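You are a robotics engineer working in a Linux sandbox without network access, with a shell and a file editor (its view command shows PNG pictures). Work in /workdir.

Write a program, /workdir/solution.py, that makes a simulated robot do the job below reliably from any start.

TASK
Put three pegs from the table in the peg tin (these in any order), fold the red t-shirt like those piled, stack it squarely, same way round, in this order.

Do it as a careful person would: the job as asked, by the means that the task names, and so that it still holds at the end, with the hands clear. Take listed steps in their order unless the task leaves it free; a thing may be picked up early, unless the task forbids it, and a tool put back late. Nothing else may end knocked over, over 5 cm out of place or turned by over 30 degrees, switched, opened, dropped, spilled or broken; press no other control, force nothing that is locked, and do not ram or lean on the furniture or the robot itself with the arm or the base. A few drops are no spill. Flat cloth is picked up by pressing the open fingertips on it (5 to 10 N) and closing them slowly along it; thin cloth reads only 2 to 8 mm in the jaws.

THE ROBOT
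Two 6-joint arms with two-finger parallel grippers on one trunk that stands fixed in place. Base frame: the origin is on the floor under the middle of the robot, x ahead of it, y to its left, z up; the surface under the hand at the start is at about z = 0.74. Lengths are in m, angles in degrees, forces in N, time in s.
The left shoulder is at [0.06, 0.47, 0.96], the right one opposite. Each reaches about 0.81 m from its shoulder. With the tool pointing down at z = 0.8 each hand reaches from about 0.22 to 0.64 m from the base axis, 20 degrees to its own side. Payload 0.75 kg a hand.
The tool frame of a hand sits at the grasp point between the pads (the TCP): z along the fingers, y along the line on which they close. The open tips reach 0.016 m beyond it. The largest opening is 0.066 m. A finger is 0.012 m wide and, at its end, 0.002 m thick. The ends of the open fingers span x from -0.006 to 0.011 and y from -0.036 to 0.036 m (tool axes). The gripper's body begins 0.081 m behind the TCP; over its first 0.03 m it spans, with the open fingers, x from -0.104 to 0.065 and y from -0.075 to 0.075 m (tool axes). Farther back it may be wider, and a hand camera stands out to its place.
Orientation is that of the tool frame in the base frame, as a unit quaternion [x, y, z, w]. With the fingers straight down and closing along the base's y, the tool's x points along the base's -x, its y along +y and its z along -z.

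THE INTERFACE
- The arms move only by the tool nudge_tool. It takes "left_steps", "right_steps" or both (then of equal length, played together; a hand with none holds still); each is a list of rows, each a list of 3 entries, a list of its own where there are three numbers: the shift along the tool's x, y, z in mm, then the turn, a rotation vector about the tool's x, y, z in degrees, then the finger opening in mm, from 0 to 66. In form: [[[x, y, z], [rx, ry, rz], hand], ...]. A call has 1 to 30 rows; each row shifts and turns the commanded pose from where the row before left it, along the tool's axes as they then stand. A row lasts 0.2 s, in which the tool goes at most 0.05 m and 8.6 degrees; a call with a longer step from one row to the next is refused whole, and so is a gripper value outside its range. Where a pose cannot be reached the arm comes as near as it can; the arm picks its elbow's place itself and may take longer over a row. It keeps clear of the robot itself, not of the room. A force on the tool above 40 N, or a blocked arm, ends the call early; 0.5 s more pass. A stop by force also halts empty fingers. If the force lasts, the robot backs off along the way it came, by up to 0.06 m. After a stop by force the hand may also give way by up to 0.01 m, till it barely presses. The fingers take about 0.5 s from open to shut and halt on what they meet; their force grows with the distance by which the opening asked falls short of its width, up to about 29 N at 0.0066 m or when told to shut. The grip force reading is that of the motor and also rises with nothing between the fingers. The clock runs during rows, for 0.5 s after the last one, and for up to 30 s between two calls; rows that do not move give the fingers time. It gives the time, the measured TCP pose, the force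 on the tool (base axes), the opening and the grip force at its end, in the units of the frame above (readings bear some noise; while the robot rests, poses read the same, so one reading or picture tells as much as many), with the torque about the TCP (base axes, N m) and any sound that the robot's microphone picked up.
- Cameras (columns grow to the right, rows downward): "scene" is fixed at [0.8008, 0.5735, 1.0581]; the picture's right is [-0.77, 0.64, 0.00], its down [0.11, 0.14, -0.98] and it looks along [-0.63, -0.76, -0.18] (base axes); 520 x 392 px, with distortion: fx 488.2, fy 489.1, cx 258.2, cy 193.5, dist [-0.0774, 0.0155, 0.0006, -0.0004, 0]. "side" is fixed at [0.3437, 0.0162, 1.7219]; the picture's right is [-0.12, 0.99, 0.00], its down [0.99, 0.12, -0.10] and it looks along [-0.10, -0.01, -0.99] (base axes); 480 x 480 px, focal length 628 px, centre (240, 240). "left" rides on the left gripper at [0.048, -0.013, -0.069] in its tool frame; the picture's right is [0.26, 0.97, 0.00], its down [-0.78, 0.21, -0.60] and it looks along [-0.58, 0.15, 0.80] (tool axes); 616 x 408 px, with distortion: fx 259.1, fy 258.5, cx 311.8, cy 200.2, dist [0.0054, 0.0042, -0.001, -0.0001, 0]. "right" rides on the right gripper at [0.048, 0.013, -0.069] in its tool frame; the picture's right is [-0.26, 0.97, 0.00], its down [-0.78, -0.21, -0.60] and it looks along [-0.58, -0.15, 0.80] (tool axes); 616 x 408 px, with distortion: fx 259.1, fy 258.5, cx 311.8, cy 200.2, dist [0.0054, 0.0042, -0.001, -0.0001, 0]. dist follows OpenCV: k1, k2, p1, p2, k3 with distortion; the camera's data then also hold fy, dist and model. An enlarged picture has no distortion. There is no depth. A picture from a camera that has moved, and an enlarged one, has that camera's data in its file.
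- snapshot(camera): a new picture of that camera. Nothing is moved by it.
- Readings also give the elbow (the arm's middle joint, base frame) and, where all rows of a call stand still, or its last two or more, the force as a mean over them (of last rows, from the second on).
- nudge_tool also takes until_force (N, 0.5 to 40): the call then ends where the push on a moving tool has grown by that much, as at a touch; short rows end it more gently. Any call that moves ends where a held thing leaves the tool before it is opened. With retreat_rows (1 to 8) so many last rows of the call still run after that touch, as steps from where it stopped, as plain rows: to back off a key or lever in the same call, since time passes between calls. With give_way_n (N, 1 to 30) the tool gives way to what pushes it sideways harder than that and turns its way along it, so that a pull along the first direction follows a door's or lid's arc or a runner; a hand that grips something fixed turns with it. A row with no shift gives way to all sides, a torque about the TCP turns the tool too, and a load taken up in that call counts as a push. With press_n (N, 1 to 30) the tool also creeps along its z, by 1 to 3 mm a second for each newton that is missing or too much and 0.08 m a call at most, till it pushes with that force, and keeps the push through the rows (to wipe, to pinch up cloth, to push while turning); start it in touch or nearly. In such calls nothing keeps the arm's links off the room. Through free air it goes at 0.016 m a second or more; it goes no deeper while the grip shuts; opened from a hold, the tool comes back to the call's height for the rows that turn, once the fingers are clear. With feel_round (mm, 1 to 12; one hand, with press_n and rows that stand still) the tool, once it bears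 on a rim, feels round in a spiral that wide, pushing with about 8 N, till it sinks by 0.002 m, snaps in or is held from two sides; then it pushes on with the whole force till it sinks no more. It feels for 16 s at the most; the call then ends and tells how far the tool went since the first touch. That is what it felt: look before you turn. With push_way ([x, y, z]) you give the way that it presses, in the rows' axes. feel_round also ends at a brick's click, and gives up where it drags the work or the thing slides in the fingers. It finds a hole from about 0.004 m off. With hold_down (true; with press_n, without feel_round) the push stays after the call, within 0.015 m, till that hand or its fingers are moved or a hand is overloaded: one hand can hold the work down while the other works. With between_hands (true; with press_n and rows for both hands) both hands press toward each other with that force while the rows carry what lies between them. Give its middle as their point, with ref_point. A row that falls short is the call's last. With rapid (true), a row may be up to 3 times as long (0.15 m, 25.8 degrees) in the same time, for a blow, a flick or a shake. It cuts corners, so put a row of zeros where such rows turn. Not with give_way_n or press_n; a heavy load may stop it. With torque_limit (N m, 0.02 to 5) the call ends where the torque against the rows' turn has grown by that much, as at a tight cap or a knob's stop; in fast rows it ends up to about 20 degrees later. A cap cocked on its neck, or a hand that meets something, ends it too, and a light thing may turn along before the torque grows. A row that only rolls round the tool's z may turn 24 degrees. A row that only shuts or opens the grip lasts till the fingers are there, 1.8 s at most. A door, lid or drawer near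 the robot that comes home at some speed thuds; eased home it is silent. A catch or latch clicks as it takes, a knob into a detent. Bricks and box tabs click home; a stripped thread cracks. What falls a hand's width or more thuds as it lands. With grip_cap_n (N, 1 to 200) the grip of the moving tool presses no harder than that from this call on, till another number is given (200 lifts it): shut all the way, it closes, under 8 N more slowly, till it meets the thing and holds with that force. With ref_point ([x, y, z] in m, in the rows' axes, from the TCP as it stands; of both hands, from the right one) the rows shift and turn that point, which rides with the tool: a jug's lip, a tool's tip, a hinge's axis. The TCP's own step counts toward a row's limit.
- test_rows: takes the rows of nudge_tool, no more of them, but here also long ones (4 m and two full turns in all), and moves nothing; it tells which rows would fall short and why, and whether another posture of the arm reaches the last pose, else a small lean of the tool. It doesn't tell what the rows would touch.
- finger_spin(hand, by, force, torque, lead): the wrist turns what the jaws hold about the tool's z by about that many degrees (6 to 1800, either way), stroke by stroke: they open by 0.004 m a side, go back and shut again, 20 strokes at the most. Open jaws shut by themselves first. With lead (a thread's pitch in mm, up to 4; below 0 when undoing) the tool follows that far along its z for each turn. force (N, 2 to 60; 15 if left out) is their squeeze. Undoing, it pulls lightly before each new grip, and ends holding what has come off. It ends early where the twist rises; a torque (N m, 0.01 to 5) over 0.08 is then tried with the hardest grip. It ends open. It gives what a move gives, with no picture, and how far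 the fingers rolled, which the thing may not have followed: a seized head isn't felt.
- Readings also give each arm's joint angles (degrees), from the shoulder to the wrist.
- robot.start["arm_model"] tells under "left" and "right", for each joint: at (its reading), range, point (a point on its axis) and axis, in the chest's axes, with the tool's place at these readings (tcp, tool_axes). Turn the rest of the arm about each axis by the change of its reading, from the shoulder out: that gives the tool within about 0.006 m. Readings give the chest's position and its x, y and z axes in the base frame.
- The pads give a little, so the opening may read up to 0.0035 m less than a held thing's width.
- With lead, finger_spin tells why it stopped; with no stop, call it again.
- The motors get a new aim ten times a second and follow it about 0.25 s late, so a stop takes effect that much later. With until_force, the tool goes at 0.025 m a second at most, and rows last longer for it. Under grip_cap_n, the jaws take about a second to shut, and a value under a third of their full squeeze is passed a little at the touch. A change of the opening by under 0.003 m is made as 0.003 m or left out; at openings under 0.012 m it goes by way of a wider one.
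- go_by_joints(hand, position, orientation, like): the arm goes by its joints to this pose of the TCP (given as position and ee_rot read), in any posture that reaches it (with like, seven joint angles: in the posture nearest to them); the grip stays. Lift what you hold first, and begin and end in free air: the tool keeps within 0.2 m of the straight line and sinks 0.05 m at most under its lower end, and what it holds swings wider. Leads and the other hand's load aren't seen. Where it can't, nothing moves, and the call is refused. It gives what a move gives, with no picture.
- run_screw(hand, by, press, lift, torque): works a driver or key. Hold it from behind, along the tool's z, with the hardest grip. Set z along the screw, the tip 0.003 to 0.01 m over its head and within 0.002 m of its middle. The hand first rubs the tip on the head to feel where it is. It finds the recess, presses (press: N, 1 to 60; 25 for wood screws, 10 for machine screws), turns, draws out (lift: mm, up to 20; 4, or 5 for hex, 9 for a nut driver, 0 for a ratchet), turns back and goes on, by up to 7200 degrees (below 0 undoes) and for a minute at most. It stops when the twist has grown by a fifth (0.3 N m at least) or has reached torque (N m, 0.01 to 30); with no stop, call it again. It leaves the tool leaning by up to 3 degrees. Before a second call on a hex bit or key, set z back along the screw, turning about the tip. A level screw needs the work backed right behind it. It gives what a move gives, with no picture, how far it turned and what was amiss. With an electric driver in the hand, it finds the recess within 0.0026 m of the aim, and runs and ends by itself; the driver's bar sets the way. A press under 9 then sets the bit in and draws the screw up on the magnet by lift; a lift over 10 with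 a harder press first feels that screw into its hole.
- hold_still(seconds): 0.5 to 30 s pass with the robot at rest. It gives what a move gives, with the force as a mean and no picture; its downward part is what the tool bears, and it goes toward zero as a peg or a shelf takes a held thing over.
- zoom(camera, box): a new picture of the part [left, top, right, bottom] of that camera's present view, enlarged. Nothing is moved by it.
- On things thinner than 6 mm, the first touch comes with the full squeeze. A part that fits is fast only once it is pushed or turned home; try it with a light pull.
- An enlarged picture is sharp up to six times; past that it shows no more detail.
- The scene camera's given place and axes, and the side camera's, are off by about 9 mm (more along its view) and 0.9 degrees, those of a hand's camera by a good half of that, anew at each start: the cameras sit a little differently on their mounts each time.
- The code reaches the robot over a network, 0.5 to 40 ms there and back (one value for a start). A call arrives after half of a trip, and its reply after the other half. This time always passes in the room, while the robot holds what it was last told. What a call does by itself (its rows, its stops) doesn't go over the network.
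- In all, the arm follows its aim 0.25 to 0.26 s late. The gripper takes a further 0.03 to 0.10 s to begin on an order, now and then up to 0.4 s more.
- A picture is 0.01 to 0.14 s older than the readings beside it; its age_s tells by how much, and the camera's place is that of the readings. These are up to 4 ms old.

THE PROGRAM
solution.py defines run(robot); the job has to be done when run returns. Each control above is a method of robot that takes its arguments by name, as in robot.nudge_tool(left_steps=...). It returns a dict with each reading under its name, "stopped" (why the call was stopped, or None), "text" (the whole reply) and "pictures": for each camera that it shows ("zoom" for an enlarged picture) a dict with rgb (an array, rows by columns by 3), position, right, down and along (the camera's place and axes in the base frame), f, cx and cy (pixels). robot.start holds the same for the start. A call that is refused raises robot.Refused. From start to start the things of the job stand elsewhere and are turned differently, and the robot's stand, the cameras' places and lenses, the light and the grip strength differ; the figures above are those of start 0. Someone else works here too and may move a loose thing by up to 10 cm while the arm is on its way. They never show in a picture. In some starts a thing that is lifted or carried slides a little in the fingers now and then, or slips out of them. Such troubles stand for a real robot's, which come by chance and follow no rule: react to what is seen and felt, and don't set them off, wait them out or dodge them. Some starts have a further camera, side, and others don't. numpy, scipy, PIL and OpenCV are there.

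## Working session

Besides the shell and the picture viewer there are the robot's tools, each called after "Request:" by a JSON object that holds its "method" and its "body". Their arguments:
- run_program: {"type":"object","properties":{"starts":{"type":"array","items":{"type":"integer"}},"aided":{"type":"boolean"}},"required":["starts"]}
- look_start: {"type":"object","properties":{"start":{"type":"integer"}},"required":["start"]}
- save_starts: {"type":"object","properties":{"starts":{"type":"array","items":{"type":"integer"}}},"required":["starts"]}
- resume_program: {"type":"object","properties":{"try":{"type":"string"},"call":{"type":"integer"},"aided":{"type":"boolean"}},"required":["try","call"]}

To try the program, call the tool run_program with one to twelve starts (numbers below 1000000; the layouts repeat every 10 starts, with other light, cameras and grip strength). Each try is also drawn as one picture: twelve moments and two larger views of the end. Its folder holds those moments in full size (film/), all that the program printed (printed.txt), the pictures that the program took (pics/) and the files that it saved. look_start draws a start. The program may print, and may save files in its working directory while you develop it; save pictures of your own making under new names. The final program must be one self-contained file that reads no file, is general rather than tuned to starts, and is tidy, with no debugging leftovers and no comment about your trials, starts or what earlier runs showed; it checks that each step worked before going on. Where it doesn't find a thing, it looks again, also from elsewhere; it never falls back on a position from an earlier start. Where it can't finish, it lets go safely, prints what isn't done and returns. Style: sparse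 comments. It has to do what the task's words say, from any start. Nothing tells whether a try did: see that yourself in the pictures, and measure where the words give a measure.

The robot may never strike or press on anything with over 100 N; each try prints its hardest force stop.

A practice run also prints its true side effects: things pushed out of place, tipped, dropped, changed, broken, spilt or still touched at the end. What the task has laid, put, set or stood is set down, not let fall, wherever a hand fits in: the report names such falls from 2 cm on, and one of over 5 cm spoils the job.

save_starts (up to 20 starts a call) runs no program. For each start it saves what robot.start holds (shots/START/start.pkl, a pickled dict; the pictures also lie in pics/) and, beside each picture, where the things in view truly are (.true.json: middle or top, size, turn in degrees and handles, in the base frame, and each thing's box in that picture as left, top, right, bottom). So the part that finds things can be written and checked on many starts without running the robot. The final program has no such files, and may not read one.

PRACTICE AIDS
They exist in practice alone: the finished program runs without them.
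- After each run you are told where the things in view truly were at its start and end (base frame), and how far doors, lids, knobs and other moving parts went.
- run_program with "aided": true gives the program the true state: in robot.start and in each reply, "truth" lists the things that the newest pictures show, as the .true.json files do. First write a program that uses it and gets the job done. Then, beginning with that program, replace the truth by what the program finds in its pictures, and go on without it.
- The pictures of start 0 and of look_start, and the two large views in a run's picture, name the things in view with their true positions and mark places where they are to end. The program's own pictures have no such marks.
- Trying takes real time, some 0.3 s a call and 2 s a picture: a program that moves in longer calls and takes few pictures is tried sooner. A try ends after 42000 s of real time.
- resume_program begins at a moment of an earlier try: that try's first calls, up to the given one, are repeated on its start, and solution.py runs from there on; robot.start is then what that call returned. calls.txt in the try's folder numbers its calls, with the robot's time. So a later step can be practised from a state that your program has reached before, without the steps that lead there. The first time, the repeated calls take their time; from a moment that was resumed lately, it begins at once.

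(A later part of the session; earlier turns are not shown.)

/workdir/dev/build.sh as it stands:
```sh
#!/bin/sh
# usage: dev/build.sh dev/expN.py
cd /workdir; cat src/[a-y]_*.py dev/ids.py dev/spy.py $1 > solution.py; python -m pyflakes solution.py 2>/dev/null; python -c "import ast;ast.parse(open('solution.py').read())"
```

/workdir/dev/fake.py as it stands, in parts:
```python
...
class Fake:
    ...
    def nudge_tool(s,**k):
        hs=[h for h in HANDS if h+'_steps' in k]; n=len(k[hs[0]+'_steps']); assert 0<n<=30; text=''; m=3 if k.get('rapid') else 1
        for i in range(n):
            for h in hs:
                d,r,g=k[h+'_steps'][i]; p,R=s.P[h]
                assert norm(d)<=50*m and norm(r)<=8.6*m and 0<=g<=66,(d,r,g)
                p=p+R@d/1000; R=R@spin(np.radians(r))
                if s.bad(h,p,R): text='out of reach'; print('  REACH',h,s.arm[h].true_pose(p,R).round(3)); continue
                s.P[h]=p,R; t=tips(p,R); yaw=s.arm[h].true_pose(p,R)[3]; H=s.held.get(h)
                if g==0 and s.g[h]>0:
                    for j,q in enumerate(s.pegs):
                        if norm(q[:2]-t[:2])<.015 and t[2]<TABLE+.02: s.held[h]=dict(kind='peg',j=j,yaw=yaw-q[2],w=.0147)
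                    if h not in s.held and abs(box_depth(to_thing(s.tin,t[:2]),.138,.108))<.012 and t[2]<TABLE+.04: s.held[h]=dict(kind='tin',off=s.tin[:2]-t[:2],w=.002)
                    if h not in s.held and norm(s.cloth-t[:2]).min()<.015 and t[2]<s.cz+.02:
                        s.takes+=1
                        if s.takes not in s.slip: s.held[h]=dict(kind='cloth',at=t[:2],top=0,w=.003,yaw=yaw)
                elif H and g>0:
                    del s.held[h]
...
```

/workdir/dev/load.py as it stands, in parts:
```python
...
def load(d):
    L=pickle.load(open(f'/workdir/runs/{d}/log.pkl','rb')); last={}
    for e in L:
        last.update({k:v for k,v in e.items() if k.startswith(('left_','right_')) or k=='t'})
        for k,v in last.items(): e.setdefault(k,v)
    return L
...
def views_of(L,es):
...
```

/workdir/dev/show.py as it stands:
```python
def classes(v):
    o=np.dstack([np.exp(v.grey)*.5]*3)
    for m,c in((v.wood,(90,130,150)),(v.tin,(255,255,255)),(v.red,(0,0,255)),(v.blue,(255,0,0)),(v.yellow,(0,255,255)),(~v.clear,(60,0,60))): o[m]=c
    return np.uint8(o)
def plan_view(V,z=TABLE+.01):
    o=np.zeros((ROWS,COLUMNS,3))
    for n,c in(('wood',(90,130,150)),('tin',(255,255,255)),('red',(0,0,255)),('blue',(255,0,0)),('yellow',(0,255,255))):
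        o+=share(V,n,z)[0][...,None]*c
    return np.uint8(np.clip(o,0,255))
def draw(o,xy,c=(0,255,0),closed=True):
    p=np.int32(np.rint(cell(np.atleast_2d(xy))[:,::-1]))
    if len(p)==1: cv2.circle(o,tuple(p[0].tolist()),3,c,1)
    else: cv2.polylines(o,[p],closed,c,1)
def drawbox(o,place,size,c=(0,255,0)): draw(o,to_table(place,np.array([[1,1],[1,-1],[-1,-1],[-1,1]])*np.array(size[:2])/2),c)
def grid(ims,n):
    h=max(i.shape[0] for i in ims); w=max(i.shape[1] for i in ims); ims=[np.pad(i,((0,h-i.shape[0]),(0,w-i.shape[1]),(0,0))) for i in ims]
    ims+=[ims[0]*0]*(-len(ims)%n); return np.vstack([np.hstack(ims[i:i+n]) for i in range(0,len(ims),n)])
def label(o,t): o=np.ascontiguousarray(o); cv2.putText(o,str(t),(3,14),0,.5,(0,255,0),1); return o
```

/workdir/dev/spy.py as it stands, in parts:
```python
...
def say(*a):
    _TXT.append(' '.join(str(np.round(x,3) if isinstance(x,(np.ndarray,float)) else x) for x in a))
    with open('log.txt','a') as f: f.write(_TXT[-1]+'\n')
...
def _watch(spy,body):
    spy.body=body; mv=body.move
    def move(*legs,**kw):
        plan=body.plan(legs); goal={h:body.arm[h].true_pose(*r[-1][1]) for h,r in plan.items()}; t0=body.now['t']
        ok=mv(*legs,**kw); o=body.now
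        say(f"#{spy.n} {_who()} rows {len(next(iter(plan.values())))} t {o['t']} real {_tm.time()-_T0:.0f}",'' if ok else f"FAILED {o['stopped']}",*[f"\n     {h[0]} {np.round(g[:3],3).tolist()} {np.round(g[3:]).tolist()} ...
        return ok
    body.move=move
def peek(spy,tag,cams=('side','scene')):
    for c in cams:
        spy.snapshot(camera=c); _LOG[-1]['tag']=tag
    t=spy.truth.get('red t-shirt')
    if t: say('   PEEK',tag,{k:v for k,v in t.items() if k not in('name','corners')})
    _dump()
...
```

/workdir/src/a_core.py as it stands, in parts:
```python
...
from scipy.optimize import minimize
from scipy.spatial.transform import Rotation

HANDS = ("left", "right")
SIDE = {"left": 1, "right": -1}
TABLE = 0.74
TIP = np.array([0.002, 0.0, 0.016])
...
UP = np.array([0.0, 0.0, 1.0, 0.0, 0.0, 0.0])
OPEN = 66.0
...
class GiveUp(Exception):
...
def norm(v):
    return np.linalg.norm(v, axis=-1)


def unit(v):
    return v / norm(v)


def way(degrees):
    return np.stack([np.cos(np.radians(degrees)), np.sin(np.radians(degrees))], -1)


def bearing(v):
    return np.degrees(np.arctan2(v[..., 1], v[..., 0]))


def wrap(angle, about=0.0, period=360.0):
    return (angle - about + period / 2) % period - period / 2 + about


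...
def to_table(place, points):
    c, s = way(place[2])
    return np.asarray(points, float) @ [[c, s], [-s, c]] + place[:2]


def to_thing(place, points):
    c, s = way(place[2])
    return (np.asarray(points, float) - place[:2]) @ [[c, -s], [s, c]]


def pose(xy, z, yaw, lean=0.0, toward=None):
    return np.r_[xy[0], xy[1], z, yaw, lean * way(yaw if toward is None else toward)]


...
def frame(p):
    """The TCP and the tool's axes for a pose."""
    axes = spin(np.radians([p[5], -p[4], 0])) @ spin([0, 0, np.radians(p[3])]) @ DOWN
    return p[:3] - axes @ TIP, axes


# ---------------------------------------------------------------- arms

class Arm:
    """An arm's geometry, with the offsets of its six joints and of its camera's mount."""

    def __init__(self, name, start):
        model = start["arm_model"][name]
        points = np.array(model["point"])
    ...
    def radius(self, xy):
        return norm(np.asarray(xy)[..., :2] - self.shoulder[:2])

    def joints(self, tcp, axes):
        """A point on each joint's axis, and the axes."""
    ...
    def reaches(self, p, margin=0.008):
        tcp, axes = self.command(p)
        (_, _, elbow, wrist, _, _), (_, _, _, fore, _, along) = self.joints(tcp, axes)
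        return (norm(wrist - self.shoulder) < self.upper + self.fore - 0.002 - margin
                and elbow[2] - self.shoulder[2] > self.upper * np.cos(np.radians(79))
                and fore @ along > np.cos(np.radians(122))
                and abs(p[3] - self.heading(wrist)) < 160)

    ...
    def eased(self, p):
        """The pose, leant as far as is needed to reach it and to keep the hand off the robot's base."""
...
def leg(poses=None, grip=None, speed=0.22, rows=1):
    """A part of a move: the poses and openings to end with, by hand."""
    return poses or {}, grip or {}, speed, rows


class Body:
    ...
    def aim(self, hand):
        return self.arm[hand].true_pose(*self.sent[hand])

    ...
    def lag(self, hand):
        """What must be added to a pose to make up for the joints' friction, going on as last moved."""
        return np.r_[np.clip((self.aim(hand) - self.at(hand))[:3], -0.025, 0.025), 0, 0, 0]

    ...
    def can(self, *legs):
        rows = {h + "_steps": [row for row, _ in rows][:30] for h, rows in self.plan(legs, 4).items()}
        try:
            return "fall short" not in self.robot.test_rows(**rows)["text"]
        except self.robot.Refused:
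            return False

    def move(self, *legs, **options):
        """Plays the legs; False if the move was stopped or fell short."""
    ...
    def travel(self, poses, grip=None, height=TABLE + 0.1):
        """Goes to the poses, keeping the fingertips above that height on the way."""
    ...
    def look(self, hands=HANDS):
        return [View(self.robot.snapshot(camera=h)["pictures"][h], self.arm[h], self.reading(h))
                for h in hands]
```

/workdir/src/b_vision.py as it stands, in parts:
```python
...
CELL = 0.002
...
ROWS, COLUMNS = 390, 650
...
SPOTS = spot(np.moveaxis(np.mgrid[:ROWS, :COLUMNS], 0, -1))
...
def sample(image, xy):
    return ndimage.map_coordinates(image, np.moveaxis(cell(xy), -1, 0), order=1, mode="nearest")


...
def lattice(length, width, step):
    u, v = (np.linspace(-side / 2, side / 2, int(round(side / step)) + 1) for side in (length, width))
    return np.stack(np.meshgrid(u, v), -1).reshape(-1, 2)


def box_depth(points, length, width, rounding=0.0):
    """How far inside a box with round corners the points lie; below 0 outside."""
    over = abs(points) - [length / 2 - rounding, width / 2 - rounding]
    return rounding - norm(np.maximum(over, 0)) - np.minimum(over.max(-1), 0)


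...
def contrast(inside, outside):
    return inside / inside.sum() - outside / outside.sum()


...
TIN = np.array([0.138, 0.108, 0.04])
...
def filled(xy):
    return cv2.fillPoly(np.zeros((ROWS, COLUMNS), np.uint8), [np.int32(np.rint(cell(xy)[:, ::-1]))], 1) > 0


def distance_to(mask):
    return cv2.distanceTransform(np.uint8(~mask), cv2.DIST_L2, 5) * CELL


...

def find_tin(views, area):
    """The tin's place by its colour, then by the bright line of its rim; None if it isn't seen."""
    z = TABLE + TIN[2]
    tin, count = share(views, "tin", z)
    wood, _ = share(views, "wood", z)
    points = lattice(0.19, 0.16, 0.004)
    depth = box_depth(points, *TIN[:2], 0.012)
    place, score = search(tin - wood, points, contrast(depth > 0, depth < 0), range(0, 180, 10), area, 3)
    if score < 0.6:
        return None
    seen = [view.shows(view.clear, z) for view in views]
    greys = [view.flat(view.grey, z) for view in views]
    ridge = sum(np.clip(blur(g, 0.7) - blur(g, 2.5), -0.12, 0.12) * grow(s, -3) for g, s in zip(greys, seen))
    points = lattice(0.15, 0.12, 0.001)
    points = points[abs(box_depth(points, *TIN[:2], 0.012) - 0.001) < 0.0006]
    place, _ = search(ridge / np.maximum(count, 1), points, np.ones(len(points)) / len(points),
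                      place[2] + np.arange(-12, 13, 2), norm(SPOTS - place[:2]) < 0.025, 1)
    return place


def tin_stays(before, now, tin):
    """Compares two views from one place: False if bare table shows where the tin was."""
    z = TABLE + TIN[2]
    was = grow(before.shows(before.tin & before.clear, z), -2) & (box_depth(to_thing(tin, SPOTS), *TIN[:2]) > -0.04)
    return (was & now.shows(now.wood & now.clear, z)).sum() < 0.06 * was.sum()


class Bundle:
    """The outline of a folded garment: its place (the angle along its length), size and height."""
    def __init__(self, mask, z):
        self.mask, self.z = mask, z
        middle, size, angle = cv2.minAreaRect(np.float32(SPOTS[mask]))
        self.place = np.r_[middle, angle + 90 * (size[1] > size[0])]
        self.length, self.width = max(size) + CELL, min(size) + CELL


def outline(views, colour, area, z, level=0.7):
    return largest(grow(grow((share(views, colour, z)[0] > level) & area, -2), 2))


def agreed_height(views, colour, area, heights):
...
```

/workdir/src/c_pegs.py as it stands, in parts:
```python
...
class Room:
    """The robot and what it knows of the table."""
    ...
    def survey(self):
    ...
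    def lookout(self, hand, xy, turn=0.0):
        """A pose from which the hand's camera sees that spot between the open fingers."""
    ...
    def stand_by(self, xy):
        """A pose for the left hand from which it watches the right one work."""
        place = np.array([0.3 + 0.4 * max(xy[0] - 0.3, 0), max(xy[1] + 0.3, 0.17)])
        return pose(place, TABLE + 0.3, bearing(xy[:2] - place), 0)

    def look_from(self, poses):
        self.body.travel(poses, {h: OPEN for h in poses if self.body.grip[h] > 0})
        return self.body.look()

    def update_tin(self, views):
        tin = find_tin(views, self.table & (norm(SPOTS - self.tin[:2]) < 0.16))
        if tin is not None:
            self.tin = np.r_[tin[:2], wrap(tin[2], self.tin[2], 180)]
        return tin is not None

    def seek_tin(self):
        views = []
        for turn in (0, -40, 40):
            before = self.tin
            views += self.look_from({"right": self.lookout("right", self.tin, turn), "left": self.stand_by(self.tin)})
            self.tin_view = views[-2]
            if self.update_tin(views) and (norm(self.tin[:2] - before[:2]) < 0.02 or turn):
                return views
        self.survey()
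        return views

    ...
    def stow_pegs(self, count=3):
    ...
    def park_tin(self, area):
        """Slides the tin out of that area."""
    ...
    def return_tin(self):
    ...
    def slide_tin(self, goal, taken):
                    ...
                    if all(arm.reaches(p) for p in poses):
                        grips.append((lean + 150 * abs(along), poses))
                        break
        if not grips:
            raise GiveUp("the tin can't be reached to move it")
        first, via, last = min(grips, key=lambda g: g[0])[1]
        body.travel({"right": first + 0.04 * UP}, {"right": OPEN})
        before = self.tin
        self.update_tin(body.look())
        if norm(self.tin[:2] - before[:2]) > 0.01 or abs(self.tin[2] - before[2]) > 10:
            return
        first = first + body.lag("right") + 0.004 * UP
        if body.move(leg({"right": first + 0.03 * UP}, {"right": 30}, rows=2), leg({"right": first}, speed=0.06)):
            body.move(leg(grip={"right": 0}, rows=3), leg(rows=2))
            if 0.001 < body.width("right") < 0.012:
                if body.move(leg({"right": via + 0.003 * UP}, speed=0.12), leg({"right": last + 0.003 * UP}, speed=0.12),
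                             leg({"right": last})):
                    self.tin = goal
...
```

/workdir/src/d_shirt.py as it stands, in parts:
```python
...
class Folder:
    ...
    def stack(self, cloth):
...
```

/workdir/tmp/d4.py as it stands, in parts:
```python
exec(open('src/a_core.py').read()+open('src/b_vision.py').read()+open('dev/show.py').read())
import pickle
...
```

```bash
cd /workdir; cp -r src tmp/src_009; python - <<'E'
import re
p='src/a_core.py'; s=open(p).read()
s=s.replace('''from scipy.spatial.transform''','''from scipy.spatial.distance import cdist
from scipy.spatial.transform''')
s=s.replace('''    return p[:3] - axes @ TIP, axes

''','''    return p[:3] - axes @ TIP, axes


def hand_gap(first, second):
    """The gap between the bodies of two hands at these poses."""
    rail = np.mgrid[-0.03:0.03:3j, -0.075:0.075:7j, -0.14:-0.08:3j].reshape(3, -1)
    cameras = np.mgrid[-0.104:0.065:8j, -0.025:0.025:3j, -0.14:-0.08:3j].reshape(3, -1)
    return cdist(*(tcp + np.c_[rail, cameras].T @ axes.T for tcp, axes in (frame(first), frame(second)))).min()

''')
s=s.replace('''        (_, _, elbow, wrist, _, _), (_, _, _, fore, _, along) = self.joints(tcp, axes)
''','''        (_, _, elbow, wrist, _, _), (_, _, _, fore, bend, along) = self.joints(tcp, axes)
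''')
s=s.replace('''                and abs(p[3] - self.heading(wrist)) < 160)''','''                and bend @ axes[:, 1] > np.cos(np.radians(166))
                and abs(p[3] - self.heading(wrist)) < 170)''')
open(p,'w').write(s)

p='src/c_pegs.py'; s=open(p).read()
s=s.rstrip()+'''

    # ------------------------------------------------------------ the pile

    def seek_pile(self, colour="yellow"):
        """Looks where the pile stands now, by the colour of its top shirt."""
        pile, views = self.pile, []
        z = pile.z - 0.008 if colour == "yellow" else pile.z + 0.018
        for turn in (-35, 35, 0):
            views += self.look_from({"right": self.lookout("right", pile.place, turn), "left": self.stand_by(pile.place)})
            mask = outline(views, colour, self.table & (norm(SPOTS - pile.place[:2]) < 0.28), z)
            if mask.sum() * CELL ** 2 > 0.6 * pile.length * pile.width and turn >= 0:
                pile.follow(Bundle(mask, z))
                return views
        raise GiveUp("the pile wasn't found again")

    def push_poses(self, start, end, side, offset, room):
        """A hand and its poses for that push, the first just short of the pile; None if neither can."""
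        pile = self.pile
        places = arc(start, end, 6)
        rim = lattice(pile.length, pile.width, 0.03)
        depth = (pile.width if side % 180 else pile.length) / 2 + 0.009
        tips = to_table([0, 0, side], [[-depth - 0.022, offset]] + [[-depth, offset]] * (len(places) - 1))
        fingers = to_table([0, 0, side], lattice(0.04, 0.09, 0.02) + [-depth - 0.035, offset])
        gaps = [sample(room, to_table(place, np.r_[rim, fingers])).min() for place in places]
        if min(gaps) < min(0.012, gaps[0] - 0.002) or gaps[0] <= 0 or to_table(end, rim)[:, 0].min() < 0.21:
            return None
        for lean in (22, 16, 28, 34, 40):
            for hand in HANDS[::-1]:
                arm = self.body.arm[hand]
                for turn in (0, 180):
                    yaw = wrap(start[2] + side + turn, arm.heading(start)) - start[2]
                    poses = [pose(to_table(place, tip), TABLE + 0.009, place[2] + yaw, lean, place[2] + side)
                             for place, tip in zip(places, tips)]
                    if all(norm(arm.eased(p) - p) < 1e-6 and arm.reaches(p) for p in poses):
                        return hand, poses
        return None

    def plan_push(self, goal, room):
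        """The first of at most two pushes that bring the pile to the goal, or nearly."""
        pile = self.pile
        shifts = lattice(0.16, 0.16, 0.02)
        stops = np.array([np.r_[place[:2] + shift, place[2] + turn] for place in arc(pile.place, goal, 4)
                          for shift in shifts for turn in (-16, -8, -4, 0, 4, 8, 16)])
        cost, side, offset = push_cost(pile, pile.place, stops)
        miss = pile_miss(stops, goal)
        cost += np.where(miss < 0.6, 0.05 * miss, 0.1 + push_cost(pile, stops, goal)[0])
        for k in np.argsort(cost)[:60]:
            push = self.push_poses(pile.place, stops[k], side[k], offset[k], room)
            if push and cost[k] < 3 and (miss[k] < 0.6 or self.push_poses(
                    stops[k], goal, *push_cost(pile, stops[k], goal)[1:], room)):
                return stops[k], *push
        return None

    def slide_pile(self, goal, colour="yellow", taken=False):
        """Pushes the pile to the goal with open fingertips; True if it got there."""
        body, pile = self.body, self.pile
        room = distance_to(taken | (box_depth(to_thing(self.tin, SPOTS), *TIN[:2]) > 0))
        for _ in range(6):
            say('PILE', pile.place, 'goal', goal, 'miss', pile_miss(pile.place, goal))
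            push = self.plan_push(goal, room) if pile_miss(pile.place, goal) > 1 else None
            if push is None:
                break
            stop, hand, poses = push
            say('PUSH', hand, stop, poses[0], poses[-1])
            other = HANDS[hand == "left"]
            body.travel({hand: poses[0] + 0.02 * UP, other: pose((0.3, 0.3 * SIDE[other]), 1.05, 0)}, {hand: OPEN}, TABLE + 0.12)
            body.move(leg({hand: poses[0] + body.lag(hand)}, speed=0.08))
            for part in (poses[1:2], poses[2:4], poses[4:]):
                if not body.move(*[leg({hand: p + body.lag(hand)}, speed=0.1) for p in part]):
                    break
            here = body.aim(hand)
            back = np.r_[-0.02 * unit(here[4:]), 0.01, 0, 0, 0]
            body.move(leg({hand: here + back}, speed=0.1), leg({hand: here + 2 * back + 0.09 * UP}))
            pile.place = stop
            self.seek_pile(colour)
            mark('pushed')
        return pile_miss(pile.place, goal) < 2


def pile_miss(place, goal):
    """How far the places lie from the goal, with 1 for what may be left."""
    return np.maximum(norm((place - goal)[..., :2]) / 0.014, abs((place - goal)[..., 2]) / 5)


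def arc(start, end, parts):
    """The places along an even turn from start to end."""
    turn = end[2] - start[2] + 1e-3
    return np.array([np.r_[to_table([*start[:2], (t - 1) * turn / 2], end[:2] - start[:2])
                           if t == 1 else to_table([*start[:2], (t - 1) * turn / 2],
                                                   (end - start)[:2] * way(t * turn / 2)[1] / way(turn / 2)[1]),
                           start[2] + t * turn] for t in np.linspace(0, 1, parts + 1)])


def push_cost(pile, start, end):
    """What a push from start to end costs; the way to push, in the pile's axes; and where along its side."""
    change = end - start
    heading = bearing(change) - (start + end)[..., 2] / 2
    side = 90 * np.round(heading / 90)
    length, slant = norm(change[..., :2]) + 1e-6, np.radians(heading - side)
    depth, face = np.where(side % 180, pile.width, pile.length) / 2, np.where(side % 180, pile.length, pile.width) / 2
    twist = 0.009 * np.radians(change[..., 2]) / (length * np.cos(slant))
    offset = -twist - depth * np.tan(slant)
    strain = np.max([abs(slant) / 0.45, abs(offset) / (face - 0.04), abs(twist) / 0.045, 0.012 / length], 0)
    return (length + 0.05 * strain + 10 * np.maximum(strain - 1, 0), side,
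            np.clip(offset, 0.05 - face, face - 0.05))
'''
s=s.replace('''[np.r_[to_table([*start[:2], (t - 1) * turn / 2], end[:2] - start[:2])
                           if t == 1 else to_table([*start[:2], (t - 1) * turn / 2],
                                                   (end - start)[:2] * way(t * turn / 2)[1] / way(turn / 2)[1]),
                           start[2] + t * turn] for t in np.linspace(0, 1, parts + 1)])''','''[np.r_[to_table([*start[:2], (t - 1) * turn / 2], chord * way(t * turn / 2)[1]),
                           start[2] + t * turn] for t in np.linspace(0, 1, parts + 1)])''').replace('''    turn = end[2] - start[2] + 1e-3
''','''    turn = end[2] - start[2] + 1e-3
    chord = (end - start)[:2] / way(turn / 2)[1]
''')
open(p,'w').write(s)

p='src/b_vision.py'; s=open(p).read()
s=s.replace('''        self.length, self.width = max(size) + CELL, min(size) + CELL

''','''        self.length, self.width = max(size) + CELL, min(size) + CELL

    def follow(self, seen):
        self.place = np.r_[seen.place[:2], wrap(seen.place[2], self.place[2], 90)]
        self.mask = box_depth(to_thing(self.place, SPOTS), self.length, self.width) > 0

''')
open(p,'w').write(s)
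E
cat > dev/exp10.py <<'E'
V={}
def experiment(spy,S):
    global mark
    room=Room(spy); body=room.body; _watch(spy,body)
    def mark(tag,hands=0):
        peek(spy,tag); say('   TRUE',*[np.r_[spy.truth[n]['centre'],spy.truth[n]['yaw']+90] for n in('folded yellow t-shirt','folded blue t-shirt') if n in spy.truth])
    room.survey()
    say('pile',room.pile.place,room.pile.length,room.pile.width,room.pile.z,'tin',room.tin,'pegs',*room.pegs)
    say('stowed',room.stow_pegs()); mark('pegs')
    goal=np.array([.36,-.215,0]); home=room.pile.place
    area=filled(np.array([(.2,.3),(.67,.3),(.67,-.19),(.5,-.19),(.5,-.45),(.2,-.45)]))
    room.park_tin(area); room.seek_pile()
    say('there',room.slide_pile(goal)); say('back',room.slide_pile(home)); say('tin',room.return_tin()); mark('end')
E
dev/build.sh dev/exp10.py
python - <<'E'
s=open('/workdir/dev/fake.py').read()
s=s.replace("                if g==0 and s.g[h]>0:","""                if t[2]<TABLE+.03 and g>60 and box_depth(to_thing(s.pile,t[:2]),.229,.189)>-.014:
                    if getattr(s,'push',None) is None: s.push=(h,to_thing([*t[:2],yaw],s.pile[:2]),s.pile[2]-yaw,to_thing(s.pile,s.cloth))
                    s.pile=np.r_[to_table([*t[:2],yaw],s.push[1]),yaw+s.push[2]]
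                    if s.cz>TABLE+.04: s.cloth=to_table(s.pile,s.push[3])
                    s.last=t
                elif getattr(s,'push',None) and s.push[0]==h and t[2]>TABLE+.03: s.push=None
                if g==0 and s.g[h]>0:""")
open('/workdir/dev/fake.py','w').write(s)
E
(python dev/fake.py 2,6,9,4 & python dev/fake.py 7,8,0,3; wait) 2>&1 | tail -20; for s in 2 6 9 4 7 8; do echo == $s; grep -h "PILE\|PUSH\|there\|back\|^tin\|Error" runs/fake$s/log.txt | cut -c1-200; done
```

```text
7 sim 153.4 real 30 cloth [-0.059  0.409] [0.113 0.61 ] pegs in 3
8 sim 79.2 real 27 cloth [0.035 0.439] [0.215 0.636] pegs in 3
0 sim 135.4 real 29 cloth [-0.035  0.472] [0.154 0.663] pegs in 3
3 sim 145.8 real 30 cloth [-0.14   0.493] [0.041 0.687] pegs in 3
2 sim 153.2 real 32 cloth [0.17  0.478] [0.355 0.661] pegs in 3
6 sim 122.0 real 29 cloth [-0.078  0.554] [0.088 0.757] pegs in 3
9 sim 147.8 real 30 cloth [0.044 0.456] [0.213 0.659] pegs in 3
4 sim 83.6 real 36 cloth [-0.275  0.383] [-0.078  0.562] pegs in 3
== 2
PILE [ 0.374 -0.488 27.216] goal [ 0.36  -0.215  0.   ] miss 19.504
PUSH right [ 0.36  -0.215  0.001] [  0.402  -0.616   0.749 117.216 -10.062  19.564] [ 3.2600e-01 -3.1900e-01  7.4900e-01  9.0002e+01 -1.0000e-03  2.2000e+01]
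PILE [ 0.356 -0.246  2.083] goal [ 0.36  -0.215  0.   ] miss 2.247
PUSH right [ 0.36  -0.215  0.001] [ 0.337 -0.373  0.749 92.083 -0.799 21.985] [ 3.3600e-01 -3.1900e-01  7.4900e-01  9.0002e+01 -1.0000e-03  2.2000e+01]
PILE [ 0.359 -0.22  -0.   ] goal [ 0.36  -0.215  0.   ] miss 0.364
there True
PILE [ 0.359 -0.22  -0.   ] goal [ 0.375 -0.488 26.906] miss 19.142
PUSH right [ 0.375 -0.488 26.907] [  0.36   -0.094   0.749 -90.      0.    -22.   ] [  0.328  -0.394   0.749 -63.092   9.956 -19.618]
PILE [ 0.363 -0.459 25.017] goal [ 0.375 -0.488 26.906] miss 2.218
PUSH right [ 0.375 -0.488 26.907] [  0.308  -0.345   0.749 -64.983   9.303 -19.936] [  0.326  -0.395   0.749 -63.092   9.956 -19.618]
PILE [ 0.373 -0.483 26.565] goal [ 0.375 -0.488 26.906] miss 0.346
back True
tin True
== 6
PILE [ 0.463 -0.544  9.039] goal [ 0.36  -0.215  0.   ] miss 24.617
PUSH right [ 0.36  -0.215  0.001] [ 0.5   -0.666  0.749 99.039 -3.457 21.727] [ 3.7700e-01 -3.1900e-01  7.4900e-01  9.0002e+01 -1.0000e-03  2.2000e+01]
PILE [ 0.363 -0.212 -0.   ] goal [ 0.36  -0.215  0.   ] miss 0.303
there True
PILE [ 0.363 -0.212 -0.   ] goal [ 0.463 -0.544  9.039] miss 24.765
PUSH right [ 0.463 -0.544  9.04 ] [ 3.38e-01 -8.60e-02  7.49e-01 -9.00e+01  0.00e+00 -2.20e+01] [  0.422  -0.445   0.749 -80.959   3.457 -21.727]
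PILE [ 0.46  -0.548  9.019] goal [ 0.463 -0.544  9.039] miss 0.309
back True
tin True
== 9
PILE [ 0.383 -0.342 15.819] goal [ 0.36  -0.215  0.   ] miss 9.188
PUSH right [ 0.36  -0.215  0.001] [  0.403  -0.467   0.749 105.819  -5.997  21.167] [ 3.4500e-01 -3.2000e-01  7.4900e-01  9.0002e+01 -1.0000e-03  2.2000e+01]
PILE [ 0.361 -0.242  1.998] goal [ 0.36  -0.215  0.   ] miss 1.959
PUSH right [ 0.36  -0.215  0.001] [ 0.356 -0.369  0.749 91.998 -0.767 21.987] [ 3.5100e-01 -3.2000e-01  7.4900e-01  9.0002e+01 -1.0000e-03  2.2000e+01]
PILE [ 0.361 -0.218  0.   ] goal [ 0.36  -0.215  0.   ] miss 0.226
there True
PILE [ 0.361 -0.218  0.   ] goal [ 0.383 -0.341 15.945] miss 8.943
PUSH right [ 0.383 -0.341 15.946] [  0.337  -0.091   0.749 -90.      0.    -22.   ] [  0.332  -0.247   0.749 -74.053   6.045 -21.153]
PILE [ 0.374 -0.317 14.47 ] goal [ 0.383 -0.341 15.945] miss 1.848
PUSH right [ 0.383 -0.341 15.946] [  0.324  -0.199   0.749 -75.53    5.497 -21.302] [  0.336  -0.246   0.749 -74.053   6.045 -21.153]
PILE [ 0.382 -0.337 15.668] goal [ 0.383 -0.341 15.945] miss 0.294
back True
tin True
== 4
PILE [  0.49   -0.376 -12.907] goal [ 0.36  -0.215  0.   ] miss 14.776
there False
PILE [  0.49   -0.376 -12.907] goal [  0.491  -0.375 -12.995] miss 0.059
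back True
tin True
== 7
PILE [ 0.371 -0.381 11.004] goal [ 0.36  -0.215  0.   ] miss 11.897
PUSH right [ 0.36  -0.215  0.001] [  0.382  -0.508   0.749 101.004  -4.199  21.596] [ 3.4700e-01 -3.1900e-01  7.4900e-01  9.0002e+01 -1.0000e-03  2.2000e+01]
PILE [ 0.359 -0.246  1.219] goal [ 0.36  -0.215  0.   ] miss 2.217
PUSH right [ 0.36  -0.215  0.001] [ 0.353 -0.372  0.749 91.219 -0.468 21.995] [ 3.5100e-01 -3.1900e-01  7.4900e-01  9.0002e+01 -1.0000e-03  2.2000e+01]
PILE [ 0.36 -0.22 -0.  ] goal [ 0.36  -0.215  0.   ] miss 0.357
there True
PILE [ 0.36 -0.22 -0.  ] goal [ 0.37  -0.382 10.784] miss 11.575
PUSH right [ 0.37  -0.382 10.785] [  0.353  -0.094   0.749 -90.      0.    -22.   ] [  0.343  -0.281   0.749 -79.214   4.117 -21.611]
PILE [ 0.364 -0.352  9.673] goal [ 0.37  -0.382 10.784] miss 2.15
PUSH right [ 0.37  -0.382 10.785] [  0.335  -0.229   0.749 -80.327   3.697 -21.687] [  0.343  -0.281   0.749 -79.214   4.117 -21.611]
PILE [ 0.37  -0.377 10.685] goal [ 0.37  -0.382 10.784] miss 0.367
back True
tin True
== 8
PILE [ 0.466 -0.4   17.969] goal [ 0.36  -0.215  0.   ] miss 15.255
there False
PILE [ 0.466 -0.4   17.969] goal [ 0.466 -0.4   17.987] miss 0.016
back True
tin True
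```

```bash
cd /workdir; python - <<'E'
p='src/c_pegs.py'; s=open(p).read()
s=s.replace("for turn in (-16, -8, -4, 0, 4, 8, 16)])","for turn in (-30, -22, -15, -8, -4, 0, 4, 8, 15, 22, 30)])")
s=s.replace("for lean in (22, 16, 28, 34, 40):","for lean in (22, 16, 28, 34, 40, 10):")
s=s.replace("np.argsort(cost)[:60]","np.argsort(cost)[:150]")
s=s.replace('''    def push_poses(''','''    def pile_lane(self, goal):
        """The area that the pile and the pushing hand take up on their way there."""
        corners = lattice(self.pile.length + 0.04, self.pile.width + 0.08, 0.05)
        points = np.concatenate([to_table(place, corners) for place in (self.pile.place, goal)])
        return filled(cv2.convexHull(np.float32(points))[:, 0])

    def push_poses(''')
open(p,'w').write(s)
p='dev/exp10.py'; s=open(p).read()
s=s.replace("goal=np.array([.36,-.215,0])","goal=np.array([.365,-.23,8])").replace("(.5,-.19),(.5,-.45),(.2,-.45)]))","(.2,-.19)]))|room.pile_lane(goal)")
open(p,'w').write(s)
E
dev/build.sh dev/exp10.py
(python dev/fake.py 4,6,1 & python dev/fake.py 8,3,9; wait) 2>&1 | tail -20; for s in 4 8 1 3 6; do echo == $s; grep -h "PUSH\|there\|back\|^tin\|Error" runs/fake$s/log.txt | cut -c1-110;  grep -A1 "slide_tin" runs/fake$s/log.txt | grep " r " | sed -n 5p | cut -c1-60; done
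```

```text
8 sim 79.2 real 28 cloth [0.035 0.439] [0.215 0.636] pegs in 3
3 sim 145.8 real 32 cloth [-0.14   0.493] [0.042 0.687] pegs in 3
9 sim 116.4 real 30 cloth [0.037 0.456] [0.207 0.659] pegs in 3
4 sim 83.6 real 53 cloth [-0.275  0.383] [-0.078  0.562] pegs in 3
6 sim 121.8 real 30 cloth [-0.079  0.554] [0.087 0.757] pegs in 3
1 sim 146.8 real 30 cloth [-0.198  0.482] [-0.02   0.681] pegs in 3
== 4
there False
back True
tin True
== 8
there False
back True
tin True
== 1
PUSH right [ 0.365 -0.23   8.001] [ 0.449 -0.588  0.749 85.03   1.906 21.917] [ 0.411 -0.329  0.749 98.002 -3.
PUSH right [ 0.365 -0.23   8.001] [ 0.412 -0.38   0.749 96.981 -2.674 21.837] [ 0.403 -0.33   0.749 98.002 -3.
there True
PUSH right [ 0.428 -0.459 -5.012] [  0.334  -0.111   0.749 -82.405   2.908 -21.807] [  0.422  -0.354   0.749 -
PUSH right [ 0.428 -0.459 -5.012] [  0.429  -0.305   0.749 -93.366  -1.292 -21.962] [  0.433  -0.355   0.749 -
back True
tin True
     r [0.624, -0.255, 0.84] [44.0, 11.0, 11.0] e [0.0, 0.0,
== 3
PUSH right [ 0.365 -0.23   8.001] [ 0.452 -0.523  0.749 84.976  1.927 21.915] [ 0.421 -0.328  0.749 98.002 -3.
PUSH right [ 0.365 -0.23   8.001] [ 0.416 -0.382  0.749 96.537 -2.504 21.857] [ 0.406 -0.33   0.749 98.002 -3.
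there True
PUSH right [ 0.421 -0.393 -4.898] [  0.331  -0.113   0.749 -82.057   3.04  -21.789] [  0.412  -0.288   0.749 -
PUSH right [ 0.421 -0.393 -4.898] [  0.418  -0.236   0.749 -93.504  -1.344 -21.959] [  0.422  -0.289   0.749 -
back True
tin True
     r [0.607, -0.263, 0.84] [69.0, -0.0, 0.0] e [0.0, 0.0, 
== 6
PUSH right [ 0.365 -0.23   8.001] [ 0.496 -0.667  0.749 99.039 -3.457 21.727] [ 0.394 -0.331  0.749 98.002 -3.
there True
PUSH right [ 0.463 -0.544  9.04 ] [  0.335  -0.104   0.749 -82.03    3.05  -21.788] [  0.432  -0.443   0.749 -
back True
tin True
     r [0.572, -0.305, 0.84] [93.0, -0.0, 8.0] e [0.0, 0.0, 
```

```bash
cd /workdir; grep -v "^     " runs/fake8/log.txt | tail -22 | cut -c1-150; grep -v "^     " runs/fake4/log.txt | tail -8 | cut -c1-150
```

```text
#52 look_from<seek_tin rows 5 t 51.3 real 20  
#55 look_from<seek_pegs rows 10 t 53.8 real 20  
stowed True
   TRUE
#60 look_from<seek_tin rows 10 t 56.3 real 21  
#63 slide_tin<park_tin rows 11 t 59.0 real 22  
#66 look_from<seek_tin rows 11 t 61.7 real 22  
#69 look_from<seek_tin rows 6 t 63.4 real 23  
#72 slide_tin<park_tin rows 6 t 65.1 real 24  
#75 look_from<seek_tin rows 11 t 67.8 real 24  
#78 look_from<seek_tin rows 6 t 69.5 real 25  
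#81 slide_tin<park_tin rows 6 t 71.2 real 26  
#84 look_from<seek_pile rows 7 t 73.1 real 27  
#87 look_from<seek_pile rows 10 t 75.6 real 27  
PILE [ 0.466 -0.4   17.969] goal [ 0.365 -0.23   8.   ] miss 14.15
there False
PILE [ 0.466 -0.4   17.969] goal [ 0.466 -0.4   17.987] miss 0.016
back True
#90 look_from<seek_tin rows 7 t 77.5 real 28  
#93 look_from<seek_tin rows 6 t 79.2 real 28  
tin True
   TRUE
PILE [  0.49   -0.376 -12.907] goal [ 0.365 -0.23   8.   ] miss 13.725
there False
PILE [  0.49   -0.376 -12.907] goal [  0.491  -0.375 -12.995] miss 0.059
back True
#90 look_from<seek_tin rows 5 t 81.9 real 52  
#93 look_from<seek_tin rows 6 t 83.6 real 53  
tin True
   TRUE
```

```bash
cd /workdir; cat > tmp/t3.py <<'E'
exec(open('/workdir/dev/load.py').read())
for d in ['fake8','fake4']+[f'009_start{s}' for s in (0,3,4,8)]:
    L=load(d); T=np.ones((ROWS,COLUMNS),bool)
    for k,e in enumerate(L):
        if 'slide_tin' in e['who'] and e['call']=='snapshot' and 'right' in e['pictures']:
            prev=[x for x in L[:k] if 'look_from' in x['who'] and x['call']=='snapshot'][-2:]
            a=find_tin(views_of(L,prev),T); V=views_of(L,L[k-1:k+1]); b=find_tin(V,norm(SPOTS-a[:2])<.16)
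            print(d,e['n'],a.round(3),None if b is None else b.round(3), [v.place.round(2) for v in V])
E
python tmp/t3.py
```

```text
fake8 65 [ 0.469 -0.159 57.066] [ 4.63000e-01 -1.39000e-01  1.47578e+02] [array([0.34, 0.21, 1.13]), array([ 0.39, -0.17,  0.89])]
fake8 74 [ 0.469 -0.159 57.025] [ 4.63000e-01 -1.39000e-01  1.47544e+02] [array([0.34, 0.21, 1.13]), array([ 0.39, -0.17,  0.89])]
fake8 83 [ 0.469 -0.159 57.04 ] [ 4.63000e-01 -1.39000e-01  1.47546e+02] [array([0.34, 0.21, 1.13]), array([ 0.39, -0.17,  0.89])]
fake4 65 [ 0.724 -0.215 -2.309] [ 0.71  -0.199 87.993] [array([0.43, 0.2 , 1.13]), array([ 0.62, -0.25,  0.86])]
fake4 74 [ 0.724 -0.215 -2.281] [ 0.71  -0.199 87.996] [array([0.43, 0.2 , 1.13]), array([ 0.62, -0.25,  0.86])]
fake4 83 [ 0.724 -0.215 -2.334] [ 0.71  -0.199 88.031] [array([0.43, 0.2 , 1.13]), array([ 0.62, -0.25,  0.86])]
009_start0 66 [ 4.89000e-01 -1.08000e-01  1.48057e+02] [ 4.8900e-01 -1.0700e-01  1.4846e+02] [array([0.35, 0.23, 1.12]), array([ 0.4 , -0.11,  0.9 ])]
009_start3 79 [ 4.4400e-01 -5.7000e-02  6.9128e+01] [ 4.4400e-01 -5.6000e-02  6.9115e+01] [array([0.33, 0.28, 1.12]), array([ 0.37, -0.08,  0.9 ])]
009_start3 89 [ 0.636 -0.336 70.103] [ 0.638 -0.335 71.527] [array([0.41, 0.21, 1.13]), array([ 0.56, -0.36,  0.9 ])]
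009_start3 99 [ 0.635 -0.338 70.932] [ 0.636 -0.338 72.159] [array([0.4 , 0.21, 1.13]), array([ 0.56, -0.36,  0.9 ])]
009_start4 66 [ 0.721 -0.215 -2.018] [ 0.719 -0.213 -2.041] [array([0.43, 0.2 , 1.13]), array([ 0.62, -0.25,  0.87])]
009_start8 79 [ 0.462 -0.158 57.44 ] [ 0.461 -0.157 57.038] [array([0.34, 0.22, 1.12]), array([ 0.47, -0.07,  0.9 ])]
```

```bash
cd /workdir; python - <<'E'
p='src/b_vision.py'; s=open(p).read()
s=s.replace("def find_tin(views, area):","def find_tin(views, area, angles=range(0, 180, 10)):").replace("contrast(depth > 0, depth < 0), range(0, 180, 10), area, 3)","contrast(depth > 0, depth < 0), angles, area, 3)")
open(p,'w').write(s)
p='src/c_pegs.py'; s=open(p).read()
s=s.replace('''    def update_tin(self, views):
        tin = find_tin(views, self.table & (norm(SPOTS - self.tin[:2]) < 0.16))''','''    def update_tin(self, views, turn=90):
        tin = find_tin(views, self.table & (norm(SPOTS - self.tin[:2]) < 0.16), self.tin[2] + np.arange(-turn, turn + 1, 10))''')
s=s.replace("        self.update_tin(body.look())\n","        self.update_tin(body.look(), 20)\n")
open(p,'w').write(s)
E
dev/build.sh dev/exp10.py
(python dev/fake.py 4 & python dev/fake.py 8; wait) 2>&1 | tail -20; for s in 4 8; do echo == $s; grep -h "PUSH\|there\|back\|^tin\|Error" runs/fake$s/log.txt | cut -c1-110;  grep -A1 "slide_tin" runs/fake$s/log.txt | grep " r " | sed -n 5p | cut -c1-60; done
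```

```text
8 sim 135.1 real 32 cloth [0.034 0.443] [0.214 0.641] pegs in 0
4 sim 86.6 real 51 cloth [-0.275  0.383] [-0.078  0.562] pegs in 3
== 4
there False
back True
tin True
     r [0.702, -0.313, 0.84] [-2.0, 24.0, -1.0] e [0.0, 0.0,
== 8
PUSH right [ 0.365 -0.23   8.001] [  0.526  -0.514   0.749 107.969  -6.787  20.927] [ 0.402 -0.33   0.749 98.0
PUSH right [ 0.365 -0.23   8.001] [ 0.41  -0.385  0.749 99.23  -3.529 21.715] [ 0.393 -0.332  0.749 98.002 -3.
there True
PUSH right [ 0.466 -0.4   17.988] [  0.309  -0.116   0.749 -81.87    3.111 -21.779] [  0.396  -0.313   0.749 -
back True
tin False
     r [0.635, -0.332, 0.84] [-33.0, 2.0, 0.0] e [0.0, 0.0, 
```

```bash
cd /workdir; cat > tmp/t4.py <<'E'
exec(open('/workdir/dev/load.py').read())
import time
st=pickle.load(open('shots/4/start.pkl','rb'))
class R: start=st
room=Room(R); room.pile=Bundle(box_depth(to_thing([.49,-.376,-13],SPOTS),.229,.189)>0,.782); pile=room.pile; pile.place=np.array([.49,-.376,-13])
tin=np.array([.70,-.27,-2]); gap=distance_to(box_depth(to_thing(tin,SPOTS),*TIN[:2])>0)
goal=np.array([.365,-.23,8])
t=time.time(); print(room.plan_push(goal,gap),time.time()-t)
for stop in ([.44,-.23,8],[.43,-.24,8],[.42,-.23,10]):
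    stop=np.array(stop); c=push_cost(pile,pile.place,stop); c2=push_cost(pile,stop,goal); print(c,c2,room.push_poses(pile.place,stop,*c[1:],gap) is None,room.push_poses(stop,goal,*c2[1:],gap) is None)
E
python tmp/t4.py | cut -c1-250; grep -v "^     " runs/fake8/log.txt | tail -22 | cut -c1-100;  grep -A1 "slide_tin" runs/fake8/log.txt | grep " r " | cut -c1-60
```

```text
None 20.640027284622192
(np.float64(0.19583425861826265), np.float64(90.0), np.float64(-0.060370012974719084)) (np.float64(0.09051503779550517), np.float64(180.0), np.float64(0.016215397605496777)) False True
(np.float64(0.4024472084518913), np.float64(90.0), np.float64(-0.06537854915857315)) (np.float64(0.0982408064736974), np.float64(180.0), np.float64(0.0347165738242412)) False True
(np.float64(0.7312646031050644), np.float64(90.0), np.float64(-0.06537854915857315)) (np.float64(0.0766972660755417), np.float64(180.0), np.float64(0.024057249061883383)) False True
PUSH right [ 0.466 -0.4   17.988] [  0.309  -0.116   0.749 -81.87    3.111 -21.779] [  0.396  -0.313
#107 slide_pile<experiment rows 23 t 107.2 real 27  
#108 slide_pile<experiment rows 2 t 108.1 real 27  
#109 slide_pile<experiment rows 3 t 109.2 real 27  
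#110 slide_pile<experiment rows 4 t 110.5 real 27  
#111 slide_pile<experiment rows 6 t 112.2 real 27  
#112 slide_pile<experiment rows 5 t 113.7 real 27  
#113 look_from<seek_pile rows 11 t 116.4 real 27  
#116 look_from<seek_pile rows 10 t 118.9 real 27  
   TRUE
PILE [ 0.465 -0.405 17.354] goal [ 0.466 -0.4   17.987] miss 0.369
back True
#121 look_from<seek_tin rows 5 t 120.4 real 28  
#124 slide_tin<return_tin rows 8 t 122.5 real 29  
#127 look_from<seek_tin rows 8 t 124.6 real 29  
#130 slide_tin<return_tin rows 8 t 126.7 real 30  
#133 look_from<seek_tin rows 8 t 128.8 real 30  
#136 slide_tin<return_tin rows 8 t 130.9 real 31  
#139 look_from<seek_tin rows 8 t 133.0 real 32  
#142 slide_tin<return_tin rows 8 t 135.1 real 32  
tin False
   TRUE
     r [0.42, -0.207, 0.804] [-33.0, -0.0, 0.0] e [0.0, 0.0,
     r [0.42, -0.207, 0.768] [-33.0, -0.0, 0.0] e [0.0, 0.0,
     r [0.42, -0.207, 0.768] [-33.0, -0.0, 0.0] e [0.0, 0.0,
     r [0.635, -0.332, 0.764] [-33.0, -0.0, -0.0] e [0.0, 0.
     r [0.635, -0.332, 0.84] [-33.0, 2.0, 0.0] e [0.0, 0.0, 
     r [0.635, -0.332, 0.804] [-33.0, -0.0, -0.0] e [0.0, 0.
     r [0.635, -0.332, 0.804] [-33.0, -0.0, -0.0] e [0.0, 0.
     r [0.635, -0.332, 0.804] [-33.0, -0.0, -0.0] e [0.0, 0.
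     r [0.635, -0.332, 0.804] [-33.0, -0.0, -0.0] e [0.0, 0.
```

```bash
cd /workdir; python - <<'E'
p='src/c_pegs.py'; s=open(p).read()
s=s.replace('''        before = self.tin
        self.update_tin(body.look(), 20)
        if norm(self.tin[:2] - before[:2]) > 0.01 or abs(self.tin[2] - before[2]) > 10:
            return
''','''        before = self.tin
        if not tin_stays(self.tin_view, *body.look(["left"]), self.tin):
            return
''')
s=s.replace('''    def update_tin(self, views, turn=90):
        tin = find_tin(views, self.table & (norm(SPOTS - self.tin[:2]) < 0.16), self.tin[2] + np.arange(-turn, turn + 1, 10))''','''    def update_tin(self, views):
        tin = find_tin(views, self.table & (norm(SPOTS - self.tin[:2]) < 0.16))''')
a=s.index("    def push_poses("); b=s.index("    def slide_pile(")
s=s[:a]+'''    def push_cost(self, start, end):
        """For pushes from start to end: their cost, their way in the pile's axes, and the fingers' place in those."""
        change, size = end - start, np.array([self.pile.length, self.pile.width])
        heading = bearing(change) - (start + end)[..., 2] / 2
        side = np.int32(np.round(heading / 90))
        length, slant = norm(change[..., :2]) + 1e-6, np.radians(heading - 90 * side)
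        depth, face = size[side % 2] / 2, size[1 - side % 2] / 2
        twist = 0.009 * np.radians(change[..., 2]) / (length * np.cos(slant))
        offset = -twist - depth * np.tan(slant)
        strain = np.max([abs(slant) / 0.45, abs(offset) / (face - 0.04), abs(twist) / 0.045, 0.012 / length], 0)
        behind = start[..., :2] - (depth + 0.065)[..., None] * way(start[..., 2] + 90 * side)
        awkward = (np.minimum(*(arm.radius(behind) for arm in self.body.arm.values())) > 0.59) | (behind[..., 0] < 0.22)
        tips = np.stack([-depth - 0.009, np.clip(offset, 0.05 - face, face - 0.05)], -1)
        return 0.15 + length + 0.05 * strain + 10 * np.maximum(strain - 1, 0) + 10 * awkward, 90 * side, tips

    def push_poses(self, end, room):
        """A hand and its poses for a push to that place, the first just short of the pile; None if neither can."""
        pile = self.pile
        _, side, tips = self.push_cost(pile.place, end)
        places = [place + [0, 0, side] for place in arc(pile.place, end, 6)]
        taken = np.r_[to_thing([0, 0, side], lattice(pile.length, pile.width, 0.03)),
                      lattice(0.04, 0.09, 0.02) + tips - [0.035, 0]]
        gaps = [sample(room, to_table(place, taken)).min() for place in places]
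        if gaps[0] <= 0 or min(gaps) < min(0.012, gaps[0] - 0.002):
            return None
        route = [np.r_[to_table(place, tips - [0.022 * (k == 0), 0]), place[2]] for k, place in enumerate(places)]
        for lean in (22, 16, 28, 34, 40, 10):
            for hand in HANDS[::-1]:
                arm = self.body.arm[hand]
                for turn in (0, 180):
                    turn = wrap(route[0][2] + turn, arm.heading(route[0])) - route[0][2]
                    poses = [pose(p, TABLE + 0.009, p[2] + turn, lean, p[2]) for p in route]
                    if all(arm.reaches(p) and norm(arm.eased(p) - p) < 1e-6 for p in poses):
                        return hand, poses
        return None

    def plan_push(self, goal, room):
        """The first of up to three pushes that bring the pile to the goal: its end, hand and poses."""
        pile = self.pile
        stops = np.array([np.r_[place[:2] + shift, place[2] + turn] for place in arc(pile.place, goal, 3)
                          for shift in np.r_[lattice(0.16, 0.16, 0.02), lattice(0.014, 0.014, 0.007)]
                          for turn in (-25, -15, -8, -3, 0, 3, 8, 15, 25)])
        rims = np.array([to_table(stop, lattice(pile.length, pile.width, 0.06)) for stop in stops])
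        stops = stops[(sample(room, rims).min(1) > 0.01) & (rims[..., 0].min(1) > 0.21)]
        miss, first = pile_miss(stops, goal), self.push_cost(pile.place, stops)[0]
        last = np.where(miss < 0.75, 0.08 * miss, self.push_cost(stops, goal)[0])
        near, far = first < 1, last < 1
        then = self.push_cost(stops[near, None], stops[far])[0] + last[far]
        cost = first[near] + np.minimum(last[near], then.min(1, initial=np.inf))
        for stop in stops[near][[k for k in np.argsort(cost)[:60] if cost[k] < 2.5]]:
            push = self.push_poses(stop, room)
            if push:
                return stop, *push
        return None

'''+s[b:]
s=s[:s.index("def push_cost(pile")].rstrip()+'\n\n\n'
open(p,'w').write(s)
p='src/b_vision.py'; s=open(p).read()
s=s.replace("def find_tin(views, area, angles=range(0, 180, 10)):","def find_tin(views, area):").replace("contrast(depth > 0, depth < 0), angles, area, 3)","contrast(depth > 0, depth < 0), range(0, 180, 10), area, 3)")
open(p,'w').write(s)
E
dev/build.sh dev/exp10.py
(python dev/fake.py 4,2 & python dev/fake.py 8,3; wait) 2>&1 | tail -20; for s in 4 8 2 3; do echo == $s; grep -h "PUSH\|there\|back\|^tin\|Error" runs/fake$s/log.txt | cut -c1-110; done
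```

```text
8 sim 132.8 real 30 cloth [0.034 0.443] [0.214 0.641] pegs in 3
3 sim 145.8 real 32 cloth [-0.14   0.493] [0.042 0.687] pegs in 3
4 sim 197.0 real 37 cloth [-0.17   0.372] [0.027 0.552] pegs in 3
2 sim 153.2 real 31 cloth [0.17  0.478] [0.355 0.66 ] pegs in 3
== 4
PUSH right [ 0.47  -0.436 -4.907] [   0.515   -0.251    0.749 -102.907   -4.914  -21.444] [  0.475  -0.331   0
PUSH right [ 0.405 -0.23   8.001] [ 0.51  -0.536  0.749 83.66   2.429 21.865] [ 0.468 -0.327  0.749 98.002 -3.
PUSH right [ 0.377 -0.261  9.71 ] [  0.564  -0.249   0.749 186.71   -9.932  -1.168] [  0.501  -0.245   0.749 1
PUSH right [ 0.365 -0.23   8.001] [ 0.44  -0.381  0.749 98.945 -3.421 21.732] [ 0.415 -0.328  0.749 98.002 -3.
there True
PUSH right [  0.396  -0.343 -13.952] [  0.352  -0.109   0.749 -81.87    3.111 -21.779] [   0.423   -0.242    0
PUSH right [ 0.399 -0.362 -9.54 ] [   0.368   -0.203    0.749 -101.634   -4.436  -21.548] [  0.364  -0.251   0
PUSH right [  0.397  -0.339 -12.66 ] [ 0.371 -0.482  0.749 80.34   3.692 21.688] [ 0.369 -0.439  0.749 77.341 
back False
tin True
== 8
PUSH right [ 0.365 -0.23   8.001] [  0.526  -0.514   0.749 107.969  -6.787  20.927] [ 0.402 -0.33   0.749 98.0
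PUSH right [ 0.365 -0.23   8.001] [ 0.41  -0.385  0.749 99.23  -3.529 21.715] [ 0.393 -0.332  0.749 98.002 -3.
there True
PUSH right [ 0.466 -0.4   17.988] [  0.309  -0.116   0.749 -81.87    3.111 -21.779] [  0.396  -0.313   0.749 -
back True
tin True
== 2
PUSH right [ 0.365 -0.23   8.001] [  0.397  -0.618   0.749 117.216 -10.062  19.564] [ 0.341 -0.339  0.749 98.0
PUSH right [ 0.365 -0.23   8.001] [ 0.358 -0.389  0.749 99.462 -3.617 21.701] [ 0.353 -0.337  0.749 98.002 -3.
there True
PUSH right [ 0.375 -0.488 26.907] [  0.361  -0.108   0.749 -81.87    3.111 -21.779] [  0.34   -0.388   0.749 -
PUSH right [ 0.375 -0.488 26.907] [  0.315  -0.343   0.749 -64.612   9.432 -19.875] [  0.332  -0.392   0.749 -
back True
tin True
== 3
PUSH right [ 0.365 -0.23   8.001] [ 0.452 -0.523  0.749 84.976  1.927 21.915] [ 0.421 -0.328  0.749 98.002 -3.
PUSH right [ 0.365 -0.23   8.001] [ 0.416 -0.382  0.749 96.537 -2.504 21.857] [ 0.406 -0.33   0.749 98.002 -3.
there True
PUSH right [ 0.421 -0.393 -4.898] [  0.331  -0.113   0.749 -82.057   3.04  -21.789] [  0.412  -0.288   0.749 -
PUSH right [ 0.421 -0.393 -4.898] [  0.418  -0.236   0.749 -93.504  -1.344 -21.959] [  0.422  -0.289   0.749 -
back True
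tin True
```

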